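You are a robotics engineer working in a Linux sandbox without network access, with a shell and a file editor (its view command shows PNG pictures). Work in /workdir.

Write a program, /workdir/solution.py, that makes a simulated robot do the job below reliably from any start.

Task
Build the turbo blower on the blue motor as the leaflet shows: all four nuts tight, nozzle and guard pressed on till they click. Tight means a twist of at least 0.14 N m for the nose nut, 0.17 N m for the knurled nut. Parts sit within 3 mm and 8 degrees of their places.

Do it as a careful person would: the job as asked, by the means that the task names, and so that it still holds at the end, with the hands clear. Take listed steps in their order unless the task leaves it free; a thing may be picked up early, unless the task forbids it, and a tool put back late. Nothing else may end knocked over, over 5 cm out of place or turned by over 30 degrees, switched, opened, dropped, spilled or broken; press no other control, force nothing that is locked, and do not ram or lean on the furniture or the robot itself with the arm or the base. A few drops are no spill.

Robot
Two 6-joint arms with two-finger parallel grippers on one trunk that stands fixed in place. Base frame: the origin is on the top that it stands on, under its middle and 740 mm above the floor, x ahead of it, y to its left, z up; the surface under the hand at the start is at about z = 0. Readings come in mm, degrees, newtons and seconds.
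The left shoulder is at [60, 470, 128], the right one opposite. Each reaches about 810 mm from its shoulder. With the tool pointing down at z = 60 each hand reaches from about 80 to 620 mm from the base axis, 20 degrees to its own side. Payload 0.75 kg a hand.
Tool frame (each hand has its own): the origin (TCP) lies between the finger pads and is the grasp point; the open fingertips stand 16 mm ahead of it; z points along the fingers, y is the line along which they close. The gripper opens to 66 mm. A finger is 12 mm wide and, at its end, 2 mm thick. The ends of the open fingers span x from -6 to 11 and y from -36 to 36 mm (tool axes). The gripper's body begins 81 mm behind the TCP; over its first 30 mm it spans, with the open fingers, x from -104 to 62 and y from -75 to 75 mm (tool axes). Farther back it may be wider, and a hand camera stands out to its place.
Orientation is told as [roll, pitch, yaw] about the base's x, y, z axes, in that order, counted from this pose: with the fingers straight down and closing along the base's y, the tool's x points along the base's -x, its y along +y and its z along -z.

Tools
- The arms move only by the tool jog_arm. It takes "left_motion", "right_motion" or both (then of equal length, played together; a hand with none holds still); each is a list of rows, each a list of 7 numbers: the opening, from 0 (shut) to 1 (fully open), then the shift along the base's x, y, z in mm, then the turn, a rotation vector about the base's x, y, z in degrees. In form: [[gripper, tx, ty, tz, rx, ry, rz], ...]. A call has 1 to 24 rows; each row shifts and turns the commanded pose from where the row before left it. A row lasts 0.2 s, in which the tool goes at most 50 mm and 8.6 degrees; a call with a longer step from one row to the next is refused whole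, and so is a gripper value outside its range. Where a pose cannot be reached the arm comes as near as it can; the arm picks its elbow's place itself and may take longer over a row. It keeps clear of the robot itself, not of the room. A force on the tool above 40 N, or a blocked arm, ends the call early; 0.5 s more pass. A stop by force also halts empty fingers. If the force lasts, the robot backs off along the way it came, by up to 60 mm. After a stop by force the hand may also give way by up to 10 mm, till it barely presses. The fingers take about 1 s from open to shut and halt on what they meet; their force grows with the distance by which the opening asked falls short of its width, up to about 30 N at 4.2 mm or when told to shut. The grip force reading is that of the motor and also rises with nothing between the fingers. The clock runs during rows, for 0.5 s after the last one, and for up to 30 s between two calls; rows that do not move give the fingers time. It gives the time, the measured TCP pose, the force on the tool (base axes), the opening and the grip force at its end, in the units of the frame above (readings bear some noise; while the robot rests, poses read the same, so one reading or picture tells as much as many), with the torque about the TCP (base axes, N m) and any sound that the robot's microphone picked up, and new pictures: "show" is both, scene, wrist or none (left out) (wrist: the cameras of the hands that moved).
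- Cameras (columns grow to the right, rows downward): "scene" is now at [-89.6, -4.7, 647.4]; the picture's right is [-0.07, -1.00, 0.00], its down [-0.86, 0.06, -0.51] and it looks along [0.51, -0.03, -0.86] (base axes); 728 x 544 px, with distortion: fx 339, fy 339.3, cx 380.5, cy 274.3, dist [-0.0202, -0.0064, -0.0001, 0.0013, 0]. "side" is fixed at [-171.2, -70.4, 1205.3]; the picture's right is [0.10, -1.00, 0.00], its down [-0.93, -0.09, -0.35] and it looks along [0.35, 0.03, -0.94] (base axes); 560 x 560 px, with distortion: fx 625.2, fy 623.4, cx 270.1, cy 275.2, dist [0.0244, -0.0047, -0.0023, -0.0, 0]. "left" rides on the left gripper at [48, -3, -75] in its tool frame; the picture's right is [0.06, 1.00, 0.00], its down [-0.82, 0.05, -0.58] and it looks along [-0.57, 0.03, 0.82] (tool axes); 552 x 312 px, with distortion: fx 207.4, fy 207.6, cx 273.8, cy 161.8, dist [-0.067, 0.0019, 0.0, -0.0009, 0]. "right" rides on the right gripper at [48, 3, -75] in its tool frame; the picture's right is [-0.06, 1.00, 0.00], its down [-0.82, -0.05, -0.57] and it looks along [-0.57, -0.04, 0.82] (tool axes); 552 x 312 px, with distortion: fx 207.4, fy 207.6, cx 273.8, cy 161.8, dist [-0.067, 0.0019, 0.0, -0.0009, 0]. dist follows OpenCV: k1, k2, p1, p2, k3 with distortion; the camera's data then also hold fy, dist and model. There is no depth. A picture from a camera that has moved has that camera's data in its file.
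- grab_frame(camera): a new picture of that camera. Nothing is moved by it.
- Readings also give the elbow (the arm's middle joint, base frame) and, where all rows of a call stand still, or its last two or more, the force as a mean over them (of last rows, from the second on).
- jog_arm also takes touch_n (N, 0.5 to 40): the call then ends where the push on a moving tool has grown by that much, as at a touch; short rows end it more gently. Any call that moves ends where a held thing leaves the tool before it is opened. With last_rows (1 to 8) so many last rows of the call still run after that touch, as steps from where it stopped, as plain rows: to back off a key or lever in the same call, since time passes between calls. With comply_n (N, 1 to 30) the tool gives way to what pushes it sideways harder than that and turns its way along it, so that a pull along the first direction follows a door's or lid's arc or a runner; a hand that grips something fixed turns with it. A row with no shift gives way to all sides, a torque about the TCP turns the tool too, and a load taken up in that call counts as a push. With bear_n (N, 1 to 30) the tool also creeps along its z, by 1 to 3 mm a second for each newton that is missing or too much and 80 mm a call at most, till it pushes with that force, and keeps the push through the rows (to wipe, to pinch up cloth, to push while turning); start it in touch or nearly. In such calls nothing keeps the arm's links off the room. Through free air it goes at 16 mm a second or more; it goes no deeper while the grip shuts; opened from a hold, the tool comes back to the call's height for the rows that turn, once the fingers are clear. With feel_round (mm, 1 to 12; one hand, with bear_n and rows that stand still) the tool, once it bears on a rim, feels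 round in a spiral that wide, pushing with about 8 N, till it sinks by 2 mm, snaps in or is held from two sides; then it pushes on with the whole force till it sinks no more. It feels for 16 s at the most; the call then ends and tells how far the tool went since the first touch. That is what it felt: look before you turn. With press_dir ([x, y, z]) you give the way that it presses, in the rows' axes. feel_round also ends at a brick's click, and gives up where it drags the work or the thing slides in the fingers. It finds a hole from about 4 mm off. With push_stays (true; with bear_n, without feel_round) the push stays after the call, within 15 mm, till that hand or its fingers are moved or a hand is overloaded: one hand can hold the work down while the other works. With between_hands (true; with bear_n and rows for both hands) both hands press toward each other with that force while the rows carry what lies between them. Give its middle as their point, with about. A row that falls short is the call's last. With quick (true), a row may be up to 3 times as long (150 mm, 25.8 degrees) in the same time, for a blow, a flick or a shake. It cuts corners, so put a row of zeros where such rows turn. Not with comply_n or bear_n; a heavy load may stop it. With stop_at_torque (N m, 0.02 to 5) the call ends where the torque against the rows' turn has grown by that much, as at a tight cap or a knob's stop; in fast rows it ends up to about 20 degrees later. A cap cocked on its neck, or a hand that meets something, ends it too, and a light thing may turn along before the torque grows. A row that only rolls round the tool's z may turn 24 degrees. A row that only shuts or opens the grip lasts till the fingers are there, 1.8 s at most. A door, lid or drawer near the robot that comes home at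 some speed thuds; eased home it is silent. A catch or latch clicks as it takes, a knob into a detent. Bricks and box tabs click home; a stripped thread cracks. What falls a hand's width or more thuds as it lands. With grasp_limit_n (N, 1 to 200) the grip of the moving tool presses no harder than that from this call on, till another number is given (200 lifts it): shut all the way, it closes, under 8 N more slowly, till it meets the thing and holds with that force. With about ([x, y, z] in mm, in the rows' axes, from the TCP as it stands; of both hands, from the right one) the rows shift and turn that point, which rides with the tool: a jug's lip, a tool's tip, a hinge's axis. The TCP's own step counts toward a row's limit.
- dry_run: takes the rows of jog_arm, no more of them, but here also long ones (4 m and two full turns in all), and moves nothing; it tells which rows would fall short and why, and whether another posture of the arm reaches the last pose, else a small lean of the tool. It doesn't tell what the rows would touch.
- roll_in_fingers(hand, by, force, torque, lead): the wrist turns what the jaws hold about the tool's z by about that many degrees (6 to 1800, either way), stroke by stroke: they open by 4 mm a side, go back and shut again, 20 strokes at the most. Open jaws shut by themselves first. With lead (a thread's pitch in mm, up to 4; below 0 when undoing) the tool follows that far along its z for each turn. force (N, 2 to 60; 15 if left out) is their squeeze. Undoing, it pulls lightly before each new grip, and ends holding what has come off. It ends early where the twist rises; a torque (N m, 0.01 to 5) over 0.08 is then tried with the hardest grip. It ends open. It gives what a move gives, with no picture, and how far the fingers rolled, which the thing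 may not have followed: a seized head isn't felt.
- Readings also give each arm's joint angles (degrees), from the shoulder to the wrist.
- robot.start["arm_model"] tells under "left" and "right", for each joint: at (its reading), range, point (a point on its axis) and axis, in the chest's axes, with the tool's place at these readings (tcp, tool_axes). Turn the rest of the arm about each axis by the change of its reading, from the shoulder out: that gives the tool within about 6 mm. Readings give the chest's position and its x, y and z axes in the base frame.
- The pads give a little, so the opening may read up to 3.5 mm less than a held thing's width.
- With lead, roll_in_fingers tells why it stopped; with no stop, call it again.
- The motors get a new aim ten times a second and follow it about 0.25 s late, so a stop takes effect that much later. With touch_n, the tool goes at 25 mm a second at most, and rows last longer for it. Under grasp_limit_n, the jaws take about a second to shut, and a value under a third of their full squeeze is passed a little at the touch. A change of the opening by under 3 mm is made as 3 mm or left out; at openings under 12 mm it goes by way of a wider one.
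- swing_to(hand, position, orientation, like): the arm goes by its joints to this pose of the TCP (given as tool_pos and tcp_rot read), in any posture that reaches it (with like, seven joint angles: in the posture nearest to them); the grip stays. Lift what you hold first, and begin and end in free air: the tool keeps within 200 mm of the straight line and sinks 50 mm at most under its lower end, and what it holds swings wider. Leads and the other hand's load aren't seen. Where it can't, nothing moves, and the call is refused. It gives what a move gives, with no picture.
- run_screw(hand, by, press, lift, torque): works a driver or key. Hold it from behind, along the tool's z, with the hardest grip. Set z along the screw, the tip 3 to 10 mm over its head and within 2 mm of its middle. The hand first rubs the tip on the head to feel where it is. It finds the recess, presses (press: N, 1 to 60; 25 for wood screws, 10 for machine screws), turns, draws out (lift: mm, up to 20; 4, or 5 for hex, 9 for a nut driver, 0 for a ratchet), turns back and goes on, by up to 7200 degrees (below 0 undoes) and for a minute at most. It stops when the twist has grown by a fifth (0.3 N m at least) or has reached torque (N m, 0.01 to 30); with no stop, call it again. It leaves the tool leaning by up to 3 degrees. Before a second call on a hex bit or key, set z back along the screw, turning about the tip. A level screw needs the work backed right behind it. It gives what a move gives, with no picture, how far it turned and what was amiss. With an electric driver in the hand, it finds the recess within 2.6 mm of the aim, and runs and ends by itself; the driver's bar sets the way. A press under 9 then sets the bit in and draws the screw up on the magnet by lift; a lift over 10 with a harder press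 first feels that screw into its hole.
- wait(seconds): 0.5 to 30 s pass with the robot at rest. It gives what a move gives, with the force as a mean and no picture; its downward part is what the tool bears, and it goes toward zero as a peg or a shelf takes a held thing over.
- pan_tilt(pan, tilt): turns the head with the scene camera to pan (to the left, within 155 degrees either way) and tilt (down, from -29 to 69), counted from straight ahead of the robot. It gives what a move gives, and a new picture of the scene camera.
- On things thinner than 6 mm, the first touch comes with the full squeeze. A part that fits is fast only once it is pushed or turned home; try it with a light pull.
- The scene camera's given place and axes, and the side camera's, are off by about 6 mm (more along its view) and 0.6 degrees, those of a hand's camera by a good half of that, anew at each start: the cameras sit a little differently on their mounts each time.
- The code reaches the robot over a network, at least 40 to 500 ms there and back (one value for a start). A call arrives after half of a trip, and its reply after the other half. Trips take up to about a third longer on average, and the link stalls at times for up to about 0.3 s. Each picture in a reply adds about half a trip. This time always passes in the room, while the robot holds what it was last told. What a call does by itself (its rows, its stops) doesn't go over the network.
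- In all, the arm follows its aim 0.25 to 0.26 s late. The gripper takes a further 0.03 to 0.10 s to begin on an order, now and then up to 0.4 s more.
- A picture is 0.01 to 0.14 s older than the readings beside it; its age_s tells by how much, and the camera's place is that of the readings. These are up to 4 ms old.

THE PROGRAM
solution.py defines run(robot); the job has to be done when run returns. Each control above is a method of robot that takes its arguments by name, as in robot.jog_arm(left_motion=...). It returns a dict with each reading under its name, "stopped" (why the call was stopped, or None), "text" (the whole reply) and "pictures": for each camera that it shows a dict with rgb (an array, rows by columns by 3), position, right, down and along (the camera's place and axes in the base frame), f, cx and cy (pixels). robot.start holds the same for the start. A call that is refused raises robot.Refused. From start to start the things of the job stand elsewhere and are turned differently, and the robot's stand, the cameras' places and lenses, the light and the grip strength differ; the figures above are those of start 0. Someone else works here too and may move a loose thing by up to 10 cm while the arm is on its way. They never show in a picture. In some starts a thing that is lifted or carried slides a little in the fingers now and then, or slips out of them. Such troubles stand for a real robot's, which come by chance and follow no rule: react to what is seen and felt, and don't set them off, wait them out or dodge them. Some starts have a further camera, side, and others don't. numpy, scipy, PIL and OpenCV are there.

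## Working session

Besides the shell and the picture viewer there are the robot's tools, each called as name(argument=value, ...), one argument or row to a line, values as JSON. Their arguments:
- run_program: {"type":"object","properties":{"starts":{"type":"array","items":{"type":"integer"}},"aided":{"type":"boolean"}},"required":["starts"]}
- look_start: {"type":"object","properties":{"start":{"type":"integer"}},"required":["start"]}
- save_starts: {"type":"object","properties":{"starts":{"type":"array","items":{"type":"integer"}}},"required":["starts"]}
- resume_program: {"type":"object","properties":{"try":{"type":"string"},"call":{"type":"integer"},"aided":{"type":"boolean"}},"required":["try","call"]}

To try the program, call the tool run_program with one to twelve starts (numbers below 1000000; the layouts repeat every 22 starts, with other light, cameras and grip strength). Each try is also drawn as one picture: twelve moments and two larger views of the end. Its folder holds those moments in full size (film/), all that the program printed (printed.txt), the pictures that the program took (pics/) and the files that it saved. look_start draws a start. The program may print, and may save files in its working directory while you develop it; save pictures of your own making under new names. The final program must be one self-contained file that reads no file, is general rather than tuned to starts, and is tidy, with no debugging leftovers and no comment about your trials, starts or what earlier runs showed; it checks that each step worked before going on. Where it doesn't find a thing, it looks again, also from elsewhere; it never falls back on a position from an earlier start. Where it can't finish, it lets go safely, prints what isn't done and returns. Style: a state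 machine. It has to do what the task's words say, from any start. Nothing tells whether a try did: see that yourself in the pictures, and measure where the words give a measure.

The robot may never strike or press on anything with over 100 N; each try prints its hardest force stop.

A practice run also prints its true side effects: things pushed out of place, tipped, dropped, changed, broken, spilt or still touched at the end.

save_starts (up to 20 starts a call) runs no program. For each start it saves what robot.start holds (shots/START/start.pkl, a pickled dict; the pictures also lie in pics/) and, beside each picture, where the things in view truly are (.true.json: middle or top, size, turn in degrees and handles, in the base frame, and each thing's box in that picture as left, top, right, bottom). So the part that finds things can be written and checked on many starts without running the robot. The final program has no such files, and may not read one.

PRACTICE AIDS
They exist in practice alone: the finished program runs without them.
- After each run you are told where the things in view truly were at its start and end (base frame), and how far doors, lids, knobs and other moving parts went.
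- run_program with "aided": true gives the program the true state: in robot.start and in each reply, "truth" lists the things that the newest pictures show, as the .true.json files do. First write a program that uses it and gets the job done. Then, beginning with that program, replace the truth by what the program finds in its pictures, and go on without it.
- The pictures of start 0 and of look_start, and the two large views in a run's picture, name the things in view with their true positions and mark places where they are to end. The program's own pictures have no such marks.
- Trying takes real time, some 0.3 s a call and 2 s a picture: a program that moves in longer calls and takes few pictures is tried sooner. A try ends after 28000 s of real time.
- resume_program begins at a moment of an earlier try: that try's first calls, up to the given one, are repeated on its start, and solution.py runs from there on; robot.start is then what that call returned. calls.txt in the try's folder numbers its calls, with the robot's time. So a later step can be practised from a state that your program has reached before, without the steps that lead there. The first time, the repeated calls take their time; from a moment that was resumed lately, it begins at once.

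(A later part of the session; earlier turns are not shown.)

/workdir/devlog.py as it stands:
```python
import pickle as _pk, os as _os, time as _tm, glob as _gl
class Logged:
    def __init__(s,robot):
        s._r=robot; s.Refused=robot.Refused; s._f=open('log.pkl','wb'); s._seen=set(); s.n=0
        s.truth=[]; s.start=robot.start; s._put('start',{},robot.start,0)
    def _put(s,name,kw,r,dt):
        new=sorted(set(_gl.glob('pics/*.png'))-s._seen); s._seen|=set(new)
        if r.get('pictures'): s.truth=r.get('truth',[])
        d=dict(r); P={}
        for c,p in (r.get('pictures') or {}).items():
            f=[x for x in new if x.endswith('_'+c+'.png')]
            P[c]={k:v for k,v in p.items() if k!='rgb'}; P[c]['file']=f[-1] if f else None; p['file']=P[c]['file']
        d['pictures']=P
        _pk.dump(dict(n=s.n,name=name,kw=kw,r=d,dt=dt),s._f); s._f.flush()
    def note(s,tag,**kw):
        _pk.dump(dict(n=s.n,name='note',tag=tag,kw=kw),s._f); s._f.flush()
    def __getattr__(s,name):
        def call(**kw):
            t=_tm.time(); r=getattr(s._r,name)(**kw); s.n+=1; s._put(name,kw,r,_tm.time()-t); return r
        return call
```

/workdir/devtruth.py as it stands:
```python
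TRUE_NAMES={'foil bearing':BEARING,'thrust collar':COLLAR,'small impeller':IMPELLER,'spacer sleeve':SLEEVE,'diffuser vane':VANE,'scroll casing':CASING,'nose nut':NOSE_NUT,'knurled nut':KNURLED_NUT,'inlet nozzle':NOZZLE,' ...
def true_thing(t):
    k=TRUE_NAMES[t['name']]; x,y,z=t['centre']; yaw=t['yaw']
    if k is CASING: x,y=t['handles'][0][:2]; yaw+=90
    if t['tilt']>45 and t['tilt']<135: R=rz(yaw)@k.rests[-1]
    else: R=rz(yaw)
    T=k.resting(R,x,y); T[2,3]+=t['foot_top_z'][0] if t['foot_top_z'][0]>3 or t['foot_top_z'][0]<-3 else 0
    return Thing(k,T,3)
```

```bash
cd /workdir && ls && wc -l src/* && cat exp_vane.py && cat build.py
```

```text
an1.py
an2.py
an3.py
ba5.pkl
build.py
cal1.py
cal2.py
cal8.pkl
cal8r.pkl
ck.py
cmpfit.py
col1.py
col2.py
cv0.py
det1.pkl
det1.py
det2.py
det3.py
det4.py
det5.py
det6.py
devexp.py
devlog.py
devtail.py
devtruth.py
ds.py
dv.py
ed.py
ef.py
exp.py
exp1.py
exp2.py
exp_lie.py
exp_vane.py
fing.py
fits.py
fp.pkl
kin.py
m1.py
m2.py
m6.pkl
mount8.pkl
o1.txt
o2.txt
pics
pics.py
plantest.py
runs
shots
showfit.py
simple.py
slip.py
solution.py
src
src_025
srv.py
start0
stiff.py
sv2.pkl
sv2.py
t.py
t1.py
t2.py
t3.py
t4.py
tr.py
ts.py
u.py
v
vs.py
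    98 src/a_geom.py
   217 src/b_vision.py
   108 src/c_shapes.py
   112 src/d_parts.py
   242 src/e_arm.py
   160 src/f_room.py
   132 src/g_cal.py
   233 src/h_plan.py
   225 src/j_find.py
    67 src/k_look.py
   465 src/m_build.py
  2059 total
class Dev(Builder):
    def __init__(s,robot):
        super().__init__(robot); s.steps=[x for x in STEPS if x.kind is VANE]
    def stop(s): return False
import sys,glob,json,os
# usage: build.py final | build.py [k=v ...]
src='\n\n'.join(open(f).read().strip('\n')+'\n' for f in sorted(glob.glob('/workdir/src/*.py')))
if sys.argv[1:]==['final']: open('/workdir/solution.py','w').write(src); sys.exit()
cfg={}
for a in sys.argv[1:]:
    k,v=a.split('=',1); cfg[k]=int(v) if v.lstrip('-').isdigit() else v
if 'from' in cfg:
    from u import rundir
    n,call=cfg['from'].split(':'); d=rundir(n); f=sorted(glob.glob(d+'/ck_%04d_*.pkl'%int(call)),key=os.path.getmtime)[0 if cfg.get('first',1) else -1]; cfg['ckpt']=f; cfg['call']=int(call); print(f)
parts=[src]+[open('/workdir/'+f).read() for f in('devlog.py','devtruth.py')]+['CFG=%r\n'%cfg,open('/workdir/'+cfg.get('exp','devexp')+'.py').read(),open('/workdir/devtail.py').read()]
open('/workdir/solution.py','w').write('\n'.join(parts)); compile('\n'.join(parts),'solution.py','exec')
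```

```bash
cd /workdir && cat src/m_build*
```

```text
# ---------------------------------------------------------------- the job

State = enum.Enum("State", "SURVEY CALIBRATE NEXT SEARCH APPROACH GRASP CARRY SET_DOWN SLOT INSERT TIGHTEN PRESS RELEASE "
                           "CHECK RECOVER GIVE_UP FINISH DONE")
PARKED = {side: pose(DOWN, (290, shoulder[1], 290)) for side, shoulder in SHOULDERS.items()}
HEAD_POSES = ((0, 59), (15, 54), (-15, 54), (0, 66))
VANE_WAY = ([(11, 2.5, 8)], [(11, 2, 8, 0, 2), (11, 2, 8, 0, -2), (11, 2, 8)], [(-2, 0.5, 8)],
            [(-2, 0, 7, 4), (-2, 0, 7, -4), (-2, 0, 7)], [(-1, -2, 0)], [(-1, -2, 0, 3), (-1, -2, 0, -3), (0, -2, 0)])
STROKE_END, PITCH = 160.0, 1.1
MOST_SETBACKS, MOST_TURNS = 8, 90  # for one step: mishaps, and turns of the state machine


class Builder:
    """The state machine; each state is the method of its name and returns the next state."""

    def __init__(self, robot):
        self.robot = robot
        self.arms = [Arm(robot, side) for side in SHOULDERS]
        self.room = Room()
        self.head_error = np.zeros(3)
        self.state = State.SURVEY
        self.steps, self.filled, self.refuted = list(STEPS), [], []
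        self.arm = self.thing = self.choice = self.hold = None
        self.width = self.gripped = 0.0
        self.setbacks = self.turns = self.misses = 0
        self.trouble = self.lost_at = None
        self.calibrated = False

    def run(self):
        while self.state is not State.DONE:
            self.state = self.advance()

    def advance(self):
        self.turns += 1
        if self.turns == MOST_TURNS and self.steps:
            self.trouble = "it does not get on"
            return State.GIVE_UP
        try:
            return getattr(self, self.state.name.lower())()
        except (Halted, Blocked, self.robot.Refused) as trouble:
            self.setbacks += 1
            self.trouble = str(trouble)
            if self.state is State.FINISH:
                return State.FINISH if self.setbacks < MOST_SETBACKS + 4 else State.DONE
            if self.state is State.GIVE_UP:
                return State.FINISH
            return State.RECOVER if self.setbacks < MOST_SETBACKS and self.room.leaflet is not None else State.GIVE_UP

    # ------------------------------------------------------------ what the states share

    @property
    def step(self):
        return self.steps[0]

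    def planner(self, thing):
        seats = [seat for seat in self.step.seats if not any(seat is taken for taken in self.filled)]
        return Planner(self.arms, self.room, self.step, seats, thing)

    def go(self, arm, tool, opening=None, margin=22.0, look=False):
        """Bring a hand to a pose through free air, the other one out of its way first."""
        for other in self.arms:
            if other is not arm and tool is not PARKED[arm.side]:
                self.park(other)
        if not arm.aim_known:
            arm.fix_aim()
        load = self.thing if self.hold is not None and arm is self.arm else None
        opening = arm.opening if opening is None else opening
        solids, balls = self.room.solids(without=load), hand_balls(arm.width if load else min(arm.width, opening))
        if load:
            balls = np.concatenate([balls, load_balls(load.kind, self.hold)])
        path = route(arm, solids, arm.solve(tool), balls, margin, 18 if load and load.kind is CASING else 40)
        path = np.concatenate([[arm.goal - arm.trim] * (3 if opening < arm.opening - 9 else 1), path, path[-1:]])
        room = gaps(solids, arm.tool_at(path), hand_balls(opening))
        cramped = np.logical_or.accumulate(room[::-1] < min(10, room[-1] - 1))[::-1]  # the fingers open after the last tight spot
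        arm.trim = np.zeros(6)
        return arm.follow(path, openings=np.where(cramped, min(opening, arm.opening), opening), look=look)

    def park(self, arm):
        if remoteness(arm.tool, PARKED[arm.side]) > 60:
            self.go(arm, PARKED[arm.side], FULL_OPENING)

    def head_view(self):
        view = View(self.robot.grab_frame(camera="scene")["pictures"]["scene"])
        view.pose = shift(*self.head_error) @ view.pose
        view.covered = view.cover([hull for arm in self.arms for hull in arm.hulls])
        return view

    def candidates(self):
        """The loose things that are the next part, or else those that may turn out to be it."""
        kind = self.step.kind
        things = [thing for thing in self.room.loose if all(norm(thing.middle - spot) > 15 for spot in self.refuted)]
        return ([thing for thing in things if thing.kind is kind] or
                [thing for thing in things if thing.kind.paint is kind.paint is Paint.BRASS and thing.clarity < 1.2])

    def height(self):
        """How far the held part is above its seat."""
        return (self.arm.tool @ self.hold)[2, 3] - self.choice.part[2, 3]

    def check_hold(self, view):
        """See how the part sits in the fingers now; return how far it has moved there."""
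        if self.arm.width < 0.5 * self.gripped:
            raise Halted("the %s has left the fingers" % self.thing.kind.name)
        before, self.hold = self.hold, inv(view.tool) @ in_hand(view, self.thing.kind, self.hold).pose
        return remoteness(self.hold, before)

    # ------------------------------------------------------------ getting to know the bench

    def survey(self):
        """With the hands out of the picture, find the motor, the leaflet and the rack."""
        for arm in self.arms:
            arm.fix_aim()
            arm.follow(spaced(arm, [arm.joints, arm.solve(PARKED[arm.side])], 40)[1:], rest=2)
        for pan, tilt in HEAD_POSES:
            view = View(self.robot.pan_tilt(pan=pan, tilt=tilt)["pictures"]["scene"])
            plate = find_plate(view, shift(310, 0, PLATE_HEIGHT), 170)
            self.room.motor = shift(*view.on_level(view.pixels(plate.pose[:3, 3]), PLATE_HEIGHT)[0])
            if plate.share > 0.7 and furnish(self.room, view):
                take_stock(self.room, view)
                return State.CALIBRATE
        self.room.leaflet = None
        raise Blocked("the motor, the rack or the leaflet is not in sight")

    def calibrate(self):
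        """Look at the plate from many postures, which tells each arm's errors and shows what lies round the motor."""
        calibration, pictures = Calibration(self.arms, self.room), []
        for arm in self.arms:
            arm.offsets, arm.mount, views = np.zeros(6), arm.nominal_mount, []
            for tool in calibration.viewpoints(arm, 11):
                views.append(self.go(arm, tool, margin=40, look=True))
                pictures.append((arm, arm.reply))
                calibration.add_plate(arm, views[-1])
            calibration.add_fingers(arm, views)
            if calibration.count(arm) < 6:
                raise Blocked("the %s camera does not make out the motor" % arm.side)
        self.park(self.arms[-1])
        view = self.head_view()
        self.head_error = (self.room.motor - find_plate(view, self.room.motor, 24, (-10, 0, 10)).pose)[:3, 3]
        view.pose = shift(*self.head_error) @ view.pose
        furnish(self.room, view)
        self.room.loose = []
        for view in [view] + [arm.view(reply) for arm, reply in pictures]:
            take_stock(self.room, view)
        self.calibrated = True
        return State.NEXT

    def next(self):
        if not self.steps:
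            return State.FINISH
        take_stock(self.room, self.head_view())
        things = self.candidates()
        if not things:
            return State.SEARCH
        self.thing = min(things, key=lambda thing: self.planner(thing).take().cost + 2 * (thing.clarity < 0.25))
        return State.APPROACH

    def search(self):
        """Look for the next part from the head, then with the hands' cameras, first where the head cannot see."""
        for arm in self.arms:
            self.park(arm)
        view = self.head_view()
        take_stock(self.room, view)
        places = grid_of(600, 20) + (0, 0, 10)
        places = places[(places[:, 0] > -60) & (distances(self.room.solids(), places).min(1) > 4)]
        worths = np.where(sight_gaps(self.room.solids(), places, view.pose[:3, 3]) < 8, 30.0, 1.0)
        if self.lost_at is not None:
            worths *= 1 + 30 * np.exp(-(norm((places - self.lost_at)[:, :2]) / 130) ** 2)
        for _ in range(14):
            if self.candidates():
                return State.NEXT
            spot = lookout(self.arms, self.room, places, worths, (150, 250))
            view = self.go(spot.arm, spot.tool, FULL_OPENING, look=True)
            take_stock(self.room, view)
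            if self.lost_at is not None:
                take_stock(self.room, view, PLATE_HEIGHT)
            clear = sight_gaps(self.room.solids(), places, view.pose[:3, 3]) > 5
            worths[clear & view.shows(view.pixels(places)) & (np.abs(view.scale(places) - 2.6) < 2)] *= 0.03
        self.refuted = []
        self.setbacks += 2
        raise Blocked("the %s is not to be found" % self.step.kind.name)

    # ------------------------------------------------------------ taking a part

    def inspect(self, view):
        """Tell from a close picture what the chosen thing is and just how it lies."""
        thing = self.thing
        paint = take_stock(self.room, view, thing.level)
        if not view.shows(view.pixels(thing.middle)):
            return False
        kind, fit = examine(view, paint, thing, view.covered if thing.level else view.cover(self.room.screens()))
        if fit.share < 0.42 or fit.seen < 0.45:
            return False
        thing.kind, thing.pose, thing.clarity = kind, fit.pose, max(view.scale(thing.middle), 1.2)
        if thing not in self.room.loose:
            self.room.loose.append(thing)
        return True

    def approach(self):
        """Bring a hand before the part and look at it; plan anew if it lies otherwise than was thought."""
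        thing = self.thing
        choice = self.planner(thing).take()
        seen = False
        if choice.arm:
            self.arm = choice.arm
            seen = self.inspect(self.go(choice.arm, choice.tool @ shift(z=-BACK_OFF), opening_for(choice.width), look=True))
        if not seen and thing in self.room.loose:
            points = np.concatenate(thing.hulls)
            spot = lookout([choice.arm] if choice.arm else self.arms, self.room, points, np.ones(len(points)),
                           np.array([100, 150]) + 1.5 * thing.kind.radius, thing)
            seen = self.inspect(self.go(spot.arm, spot.tool, FULL_OPENING, look=True))
            if not seen and thing in self.room.loose:
                self.room.loose.remove(thing)
                self.refuted.append(thing.middle)
        if not seen or thing.kind is not self.step.kind:
            return State.NEXT
        self.choice = self.planner(thing).take()
        if not self.choice.arm:
            raise Blocked("the %s cannot be gripped where it lies" % thing.kind.name)
        if choice.arm is not self.choice.arm or remoteness(self.choice.tool, choice.tool) > 16:
            return State.APPROACH
        outside = self.choice.tool @ shift(z=-BACK_OFF)
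        if remoteness(outside, self.arm.aimed) > 16 or self.arm.opening != opening_for(self.choice.width):
            self.go(self.arm, outside, opening_for(self.choice.width))
        return State.GRASP

    def grasp(self):
        arm, choice, thing, kind = self.arm, self.choice, self.thing, self.thing.kind
        thing.failed_grips.append(choice.tool)
        near = shift(z=-(kind.height - kind.tips + 6))
        view = arm.slide(choice.tool @ near, look=True, rest=2)
        fit = sharpen(view, kind, choice.part, 2, view.covered if thing.level else view.cover(self.room.screens()))
        if fit.seen > 0.45 and fit.share < 0.25:
            raise Halted("the %s is no longer there" % kind.name)
        if fit.seen > 0.6 and fit.share > 0.5:
            change = shift(*(carry(fit.pose, kind.middle) - carry(choice.part, kind.middle)) * (1, 1, 0))
            choice.tool, choice.part = change @ choice.tool, change @ choice.part
        arm.settle(choice.tool @ near, FINGERTIPS, 1.8, 4)
        squeeze = 14 if kind is BEARING else 200
        if kind is VANE and not thing.upright:
            arm.slide(shift(z=4) @ choice.tool, 6)
            arm.settle(shift(z=4) @ choice.tool, FINGERTIPS, 1.5, 2.5)
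            touching, arm.opening, arm.squeeze = [arm.row()] * 5, 0, squeeze
            arm.send(touching + [arm.row()] * 3, bear_n=2, press_dir=[0, 0, -1])
        else:
            arm.slide(choice.tool, 6)
            arm.settle(choice.tool, FINGERTIPS, 1.5, 1.5, tries=3)
            arm.grip(0, squeeze)
        if abs(arm.width - choice.width + 1) > 4:
            raise Halted("the fingers have not closed on the %s" % kind.name)
        self.hold, self.width, self.gripped = inv(arm.tool) @ choice.part, choice.width, arm.width
        self.hold[1, 3] -= carry(self.hold, (kind.tips + 2) * UP)[1]
        lifted = shift(z=5) @ arm.aimed
        arm.slide(lifted, 3, rest=0)
        view = arm.slide(lifted @ shift(z=5 - BACK_OFF), 8, look=True)
        if remoteness(self.hold, squared(kind, self.hold)) > 4:
            self.hold = max(self.hold, squared(kind, self.hold), key=lambda hold: in_hand(view, kind, hold).share)
        self.check_hold(view)
        thing.level, thing.failed_grips, self.misses = 0.0, [], 0
        return State.CARRY

    def carry(self):
        """Bring the part over its seat, or over a free spot from which it can be taken in a better way."""
        choice = self.planner(self.thing).put(self.arm, self.hold, self.width, self.misses < 2)
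        if not choice.arm:
            raise Blocked("there is no place for the %s" % self.thing.kind.name)
        self.choice = choice
        outside = shift(z=18) @ choice.part if choice.seat is None else choice.part @ self.step.lead_in
        if self.check_hold(self.go(self.arm, shift(z=7) @ outside @ inv(self.hold), look=True)) > 6:
            return State.CARRY
        choice.tool = choice.part @ inv(self.hold)
        return State.SET_DOWN if choice.seat is None else State.SLOT if self.thing.kind is VANE else State.INSERT

    def set_down(self):
        arm, choice = self.arm, self.choice
        foot = self.hold[:3, 3]
        arm.slide(shift(z=4) @ choice.tool, 8)
        arm.settle(shift(z=4) @ choice.tool, foot, 2.0, 1.0)
        arm.slide(shift(z=-2) @ choice.tool, 2)
        arm.grip(opening_for(self.width))
        self.thing.pose = shift(*(carry(arm.tool, foot) - choice.part[:3, 3]) * (1, 1, 0)) @ choice.part
        self.thing.moves += 1
        self.hold = None
        arm.slide(arm.aimed @ shift(z=-BACK_OFF), 8)
        return State.APPROACH

    # ------------------------------------------------------------ fitting it

    def slot(self):
        """Dip a vane's thin end into its slot, slide it to the slot's end, and swing the thick end till it drops in."""
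        arm, seat = self.arm, self.choice.part
        self.misses += 1
        for _ in range(2):
            lead_in = seat @ self.step.lead_in @ inv(self.hold)
            arm.slide(lead_in, 5)
            arm.settle(lead_in, carry(self.hold, (-15, 0, 0)), 0.9, 2.5)
            for stretch in VANE_WAY:
                arm.slide([seat @ tipped(*stop) @ inv(self.hold) for stop in stretch], 2.5)
            if self.height() < 2:
                return State.RELEASE
            beside = [(2, 12, 0), (2, 12, 0, 0, 7), (2, SLOT_DEPTH - 3, 0, 0, 7), (2, 14, 0, 0, 7)]  # levels it in the fingers
            self.check_hold(arm.slide([seat @ tipped(*stop) @ inv(self.hold) for stop in beside], 3, look=True))
        raise Halted("the vane does not go into its slot")

    def insert(self):
        arm, step, choice = self.arm, self.step, self.choice
        lead_in = choice.part @ step.lead_in @ inv(self.hold)
        arm.snapped = False
        self.misses += 1
        arm.slide(lead_in, 5)
        arm.settle(lead_in, self.hold[:3, 3], 0.7, 3.5)
        self.lower(step.entry - 7, 2, step.entry - 2.5, look=True)
        if step.twist_needed:
            return State.TIGHTEN
        if step.clicks:
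            return State.PRESS
        above_step = shift(z=SHAFT_STEP - choice.seat[2, 3] + 6) @ choice.tool
        if choice.seat[2, 3] < 0:
            arm.slide(above_step, 6)
            arm.settle(above_step, self.hold[:3, 3], 1.0, 5)
        self.lower(step.lowest - 3, 5, step.lowest + 2.5)
        return State.PRESS if step.lowest else State.RELEASE

    def lower(self, aim, pace, enough, look=False):
        """Lower the part toward a height over its seat; if it stays higher than enough, feel for the way in."""
        arm = self.arm
        view = arm.slide(shift(z=aim) @ self.choice.tool, pace, look=look)
        if view:
            self.check_hold(view)
        if self.height() > enough:
            self.check_hold(arm.send([arm.row()] * 3, look=True, bear_n=4, feel_round=3, press_dir=[0, 0, -1]))
            if self.height() > enough:
                raise Halted("the %s does not go in" % self.thing.kind.name)
            self.choice.tool = shift(z=-self.height()) @ arm.tool

    def regrip(self, height):
        """Let go of a nut that is this high over its seat, wind the wrist back and take the nut again."""
        arm, kind = self.arm, self.thing.kind
        pads = np.array([1.0, 0, 14])
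        arm.grip(kind.width + 9)
        arm.roll(-STROKE_END - arm.rolled)
        tool = pose(self.choice.tool[:3, :3])
        tool = tool @ pose(rz(bearing_of((inv(tool) @ arm.tool)[:, 0])))
        tool = shift(*carry(self.choice.part, (height + kind.tips + 2) * UP) - carry(tool, pads)) @ tool
        arm.settle(tool, pads, 1.6, 2.2, tries=4)
        arm.relax()
        arm.grip(0)
        if arm.width < 0.6 * kind.width:
            raise Halted("the %s is not on its thread" % kind.name)

    def tighten(self):
        """Run a nut down by long strokes of the wrist, then turn it by short ones till the fingers slip on it."""
        arm = self.arm
        height, seated, proofs = min(self.height(), self.step.entry), False, 0
        self.hold = None
        for _ in range(20):
            self.regrip(height)
            before = arm.rolled
            try:
                if seated:
                    twists = []
                    for _ in range(3):
                        arm.roll(15, 8)
                        twists.append(arm.twist)
                    seated = np.median(twists) >= self.step.twist_needed
                    proofs += seated
                else:
                    arm.roll(STROKE_END - arm.rolled, stop_at_torque=0.1)
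            except Halted as stop:
                seated = "torque" in str(stop)
            if proofs == 2:
                return State.RELEASE
            height = max(height - PITCH * (arm.rolled - before) / 360, 0)
        raise Halted("the %s does not get tight" % self.thing.kind.name)

    def press(self):
        """Push a part home: the guard by its knob, the nozzle with the fingers in its mouth, the bearing by its top."""
        arm, step, kind = self.arm, self.step, self.step.kind
        if kind is not GUARD and not arm.snapped:
            opening, depth = (40, 2) if kind is NOZZLE else (17, 0)
            lowest = min(block((-1.6, 8.5), (0,), (16,)), key=lambda corner: carry(arm.tool, corner)[2])
            tip = lowest if tilt_of(arm.tool) > 8 else np.array([3, 0, 16])
            height = self.height()
            arm.grip(min(self.width + 8, FULL_OPENING))
            self.hold = None
            tool = pose(self.choice.tool[:3, :3])
            tool = shift(*carry(self.choice.part, (kind.height - depth) * UP) - carry(tool, tip)) @ tool
            arm.slide(shift(z=height + depth + 8) @ tool, 6)
            arm.grip(opening)
            arm.settle(shift(z=height + depth + 6) @ tool, tip, 1.5, 4)
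            arm.slide(tool, 4)
        for force in (8, 14, 19, 23, 26, 28, 30, 30):
            if not arm.snapped:
                with contextlib.suppress(Halted):
                    arm.send([arm.row()] * 8, bear_n=force, press_dir=[0, 0, -1])
            if not step.clicks and (arm.tool - tool)[2, 3] < 2:
                break
        return State.RELEASE

    def release(self):
        arm, step = self.arm, self.step
        self.hold = None
        if arm.opening == 0:
            arm.grip(min(self.width + 8, FULL_OPENING))
        top = self.choice.part[2, 3] + max(step.kind.height, step.entry) + 14
        arm.slide(shift(z=max(top - carry(arm.aimed, FINGERTIPS)[2], 10)) @ arm.aimed, 8, rest=0)
        return State.CHECK

    def check(self):
        """See that the part sits where it belongs."""
        step, thing, seat = self.step, self.thing, self.choice.part
        fit = on_motor(self.arm.look(), step.kind, seat)
        thing.pose = seat
        self.room.loose.remove(thing)
        self.room.built.append(thing)
        self.filled.append(self.choice.seat)
        self.steps.pop(0)
        self.setbacks = self.turns = 0
        self.refuted, self.lost_at, self.thing = [], None, None
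        return State.NEXT

    # ------------------------------------------------------------ mishaps, and the end

    def recover(self):
        """Draw back from whatever went wrong, with the part if it is still in the fingers."""
        if not self.calibrated:
            return State.CALIBRATE
        arm = self.arm
        if arm is None or self.thing is None:
            return State.NEXT
        arm.fix_aim()
        if self.hold is not None:
            arm.grip(0)
            if arm.width < 0.5 * self.gripped:
                self.lost_at, self.hold = (arm.tool @ self.hold)[:3, 3], None
                self.room.loose.remove(self.thing)
        elif arm.opening == 0:
            arm.grip(opening_for(self.thing.kind.width))
        tips = carry(arm.tool, FINGERTIPS)
        if norm((tips - self.room.motor[:3, 3])[:2]) < PLATE_RADIUS and tips[2] > PLATE_HEIGHT:
            clear = self.room.motor[2, 3] + self.step.seats[0][2, 3] + self.step.entry + self.step.kind.height + 12
            arm.slide(shift(z=max(clear - tips[2], 5)) @ arm.aimed, 5)
        elif tips[2] < 60:
            arm.slide(arm.aimed @ shift(z=-40), 6)
        return State.NEXT if self.hold is None else State.CARRY

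    def give_up(self):
        """Put down what is held, and say what is left to do."""
        left = collections.Counter(step.kind.name for step in self.steps)
        print("Not finished (%s). Not fitted: %s." % (self.trouble, ", ".join("%d %s" % (n, name) for name, n in left.items())))
        self.steps, step = [], self.step
        if self.hold is not None:
            self.choice = Planner(self.arms, self.room, step, step.seats, self.thing).onto_bench(self.arm, self.hold, self.width)
            if self.choice.arm:
                self.go(self.arm, shift(z=25) @ self.choice.tool)
                self.set_down()
        return State.FINISH

    def finish(self):
        if self.room.leaflet is not None:
            for arm in self.arms:
                self.park(arm)
        return State.DONE


def run(robot):
    Builder(robot).run()
```

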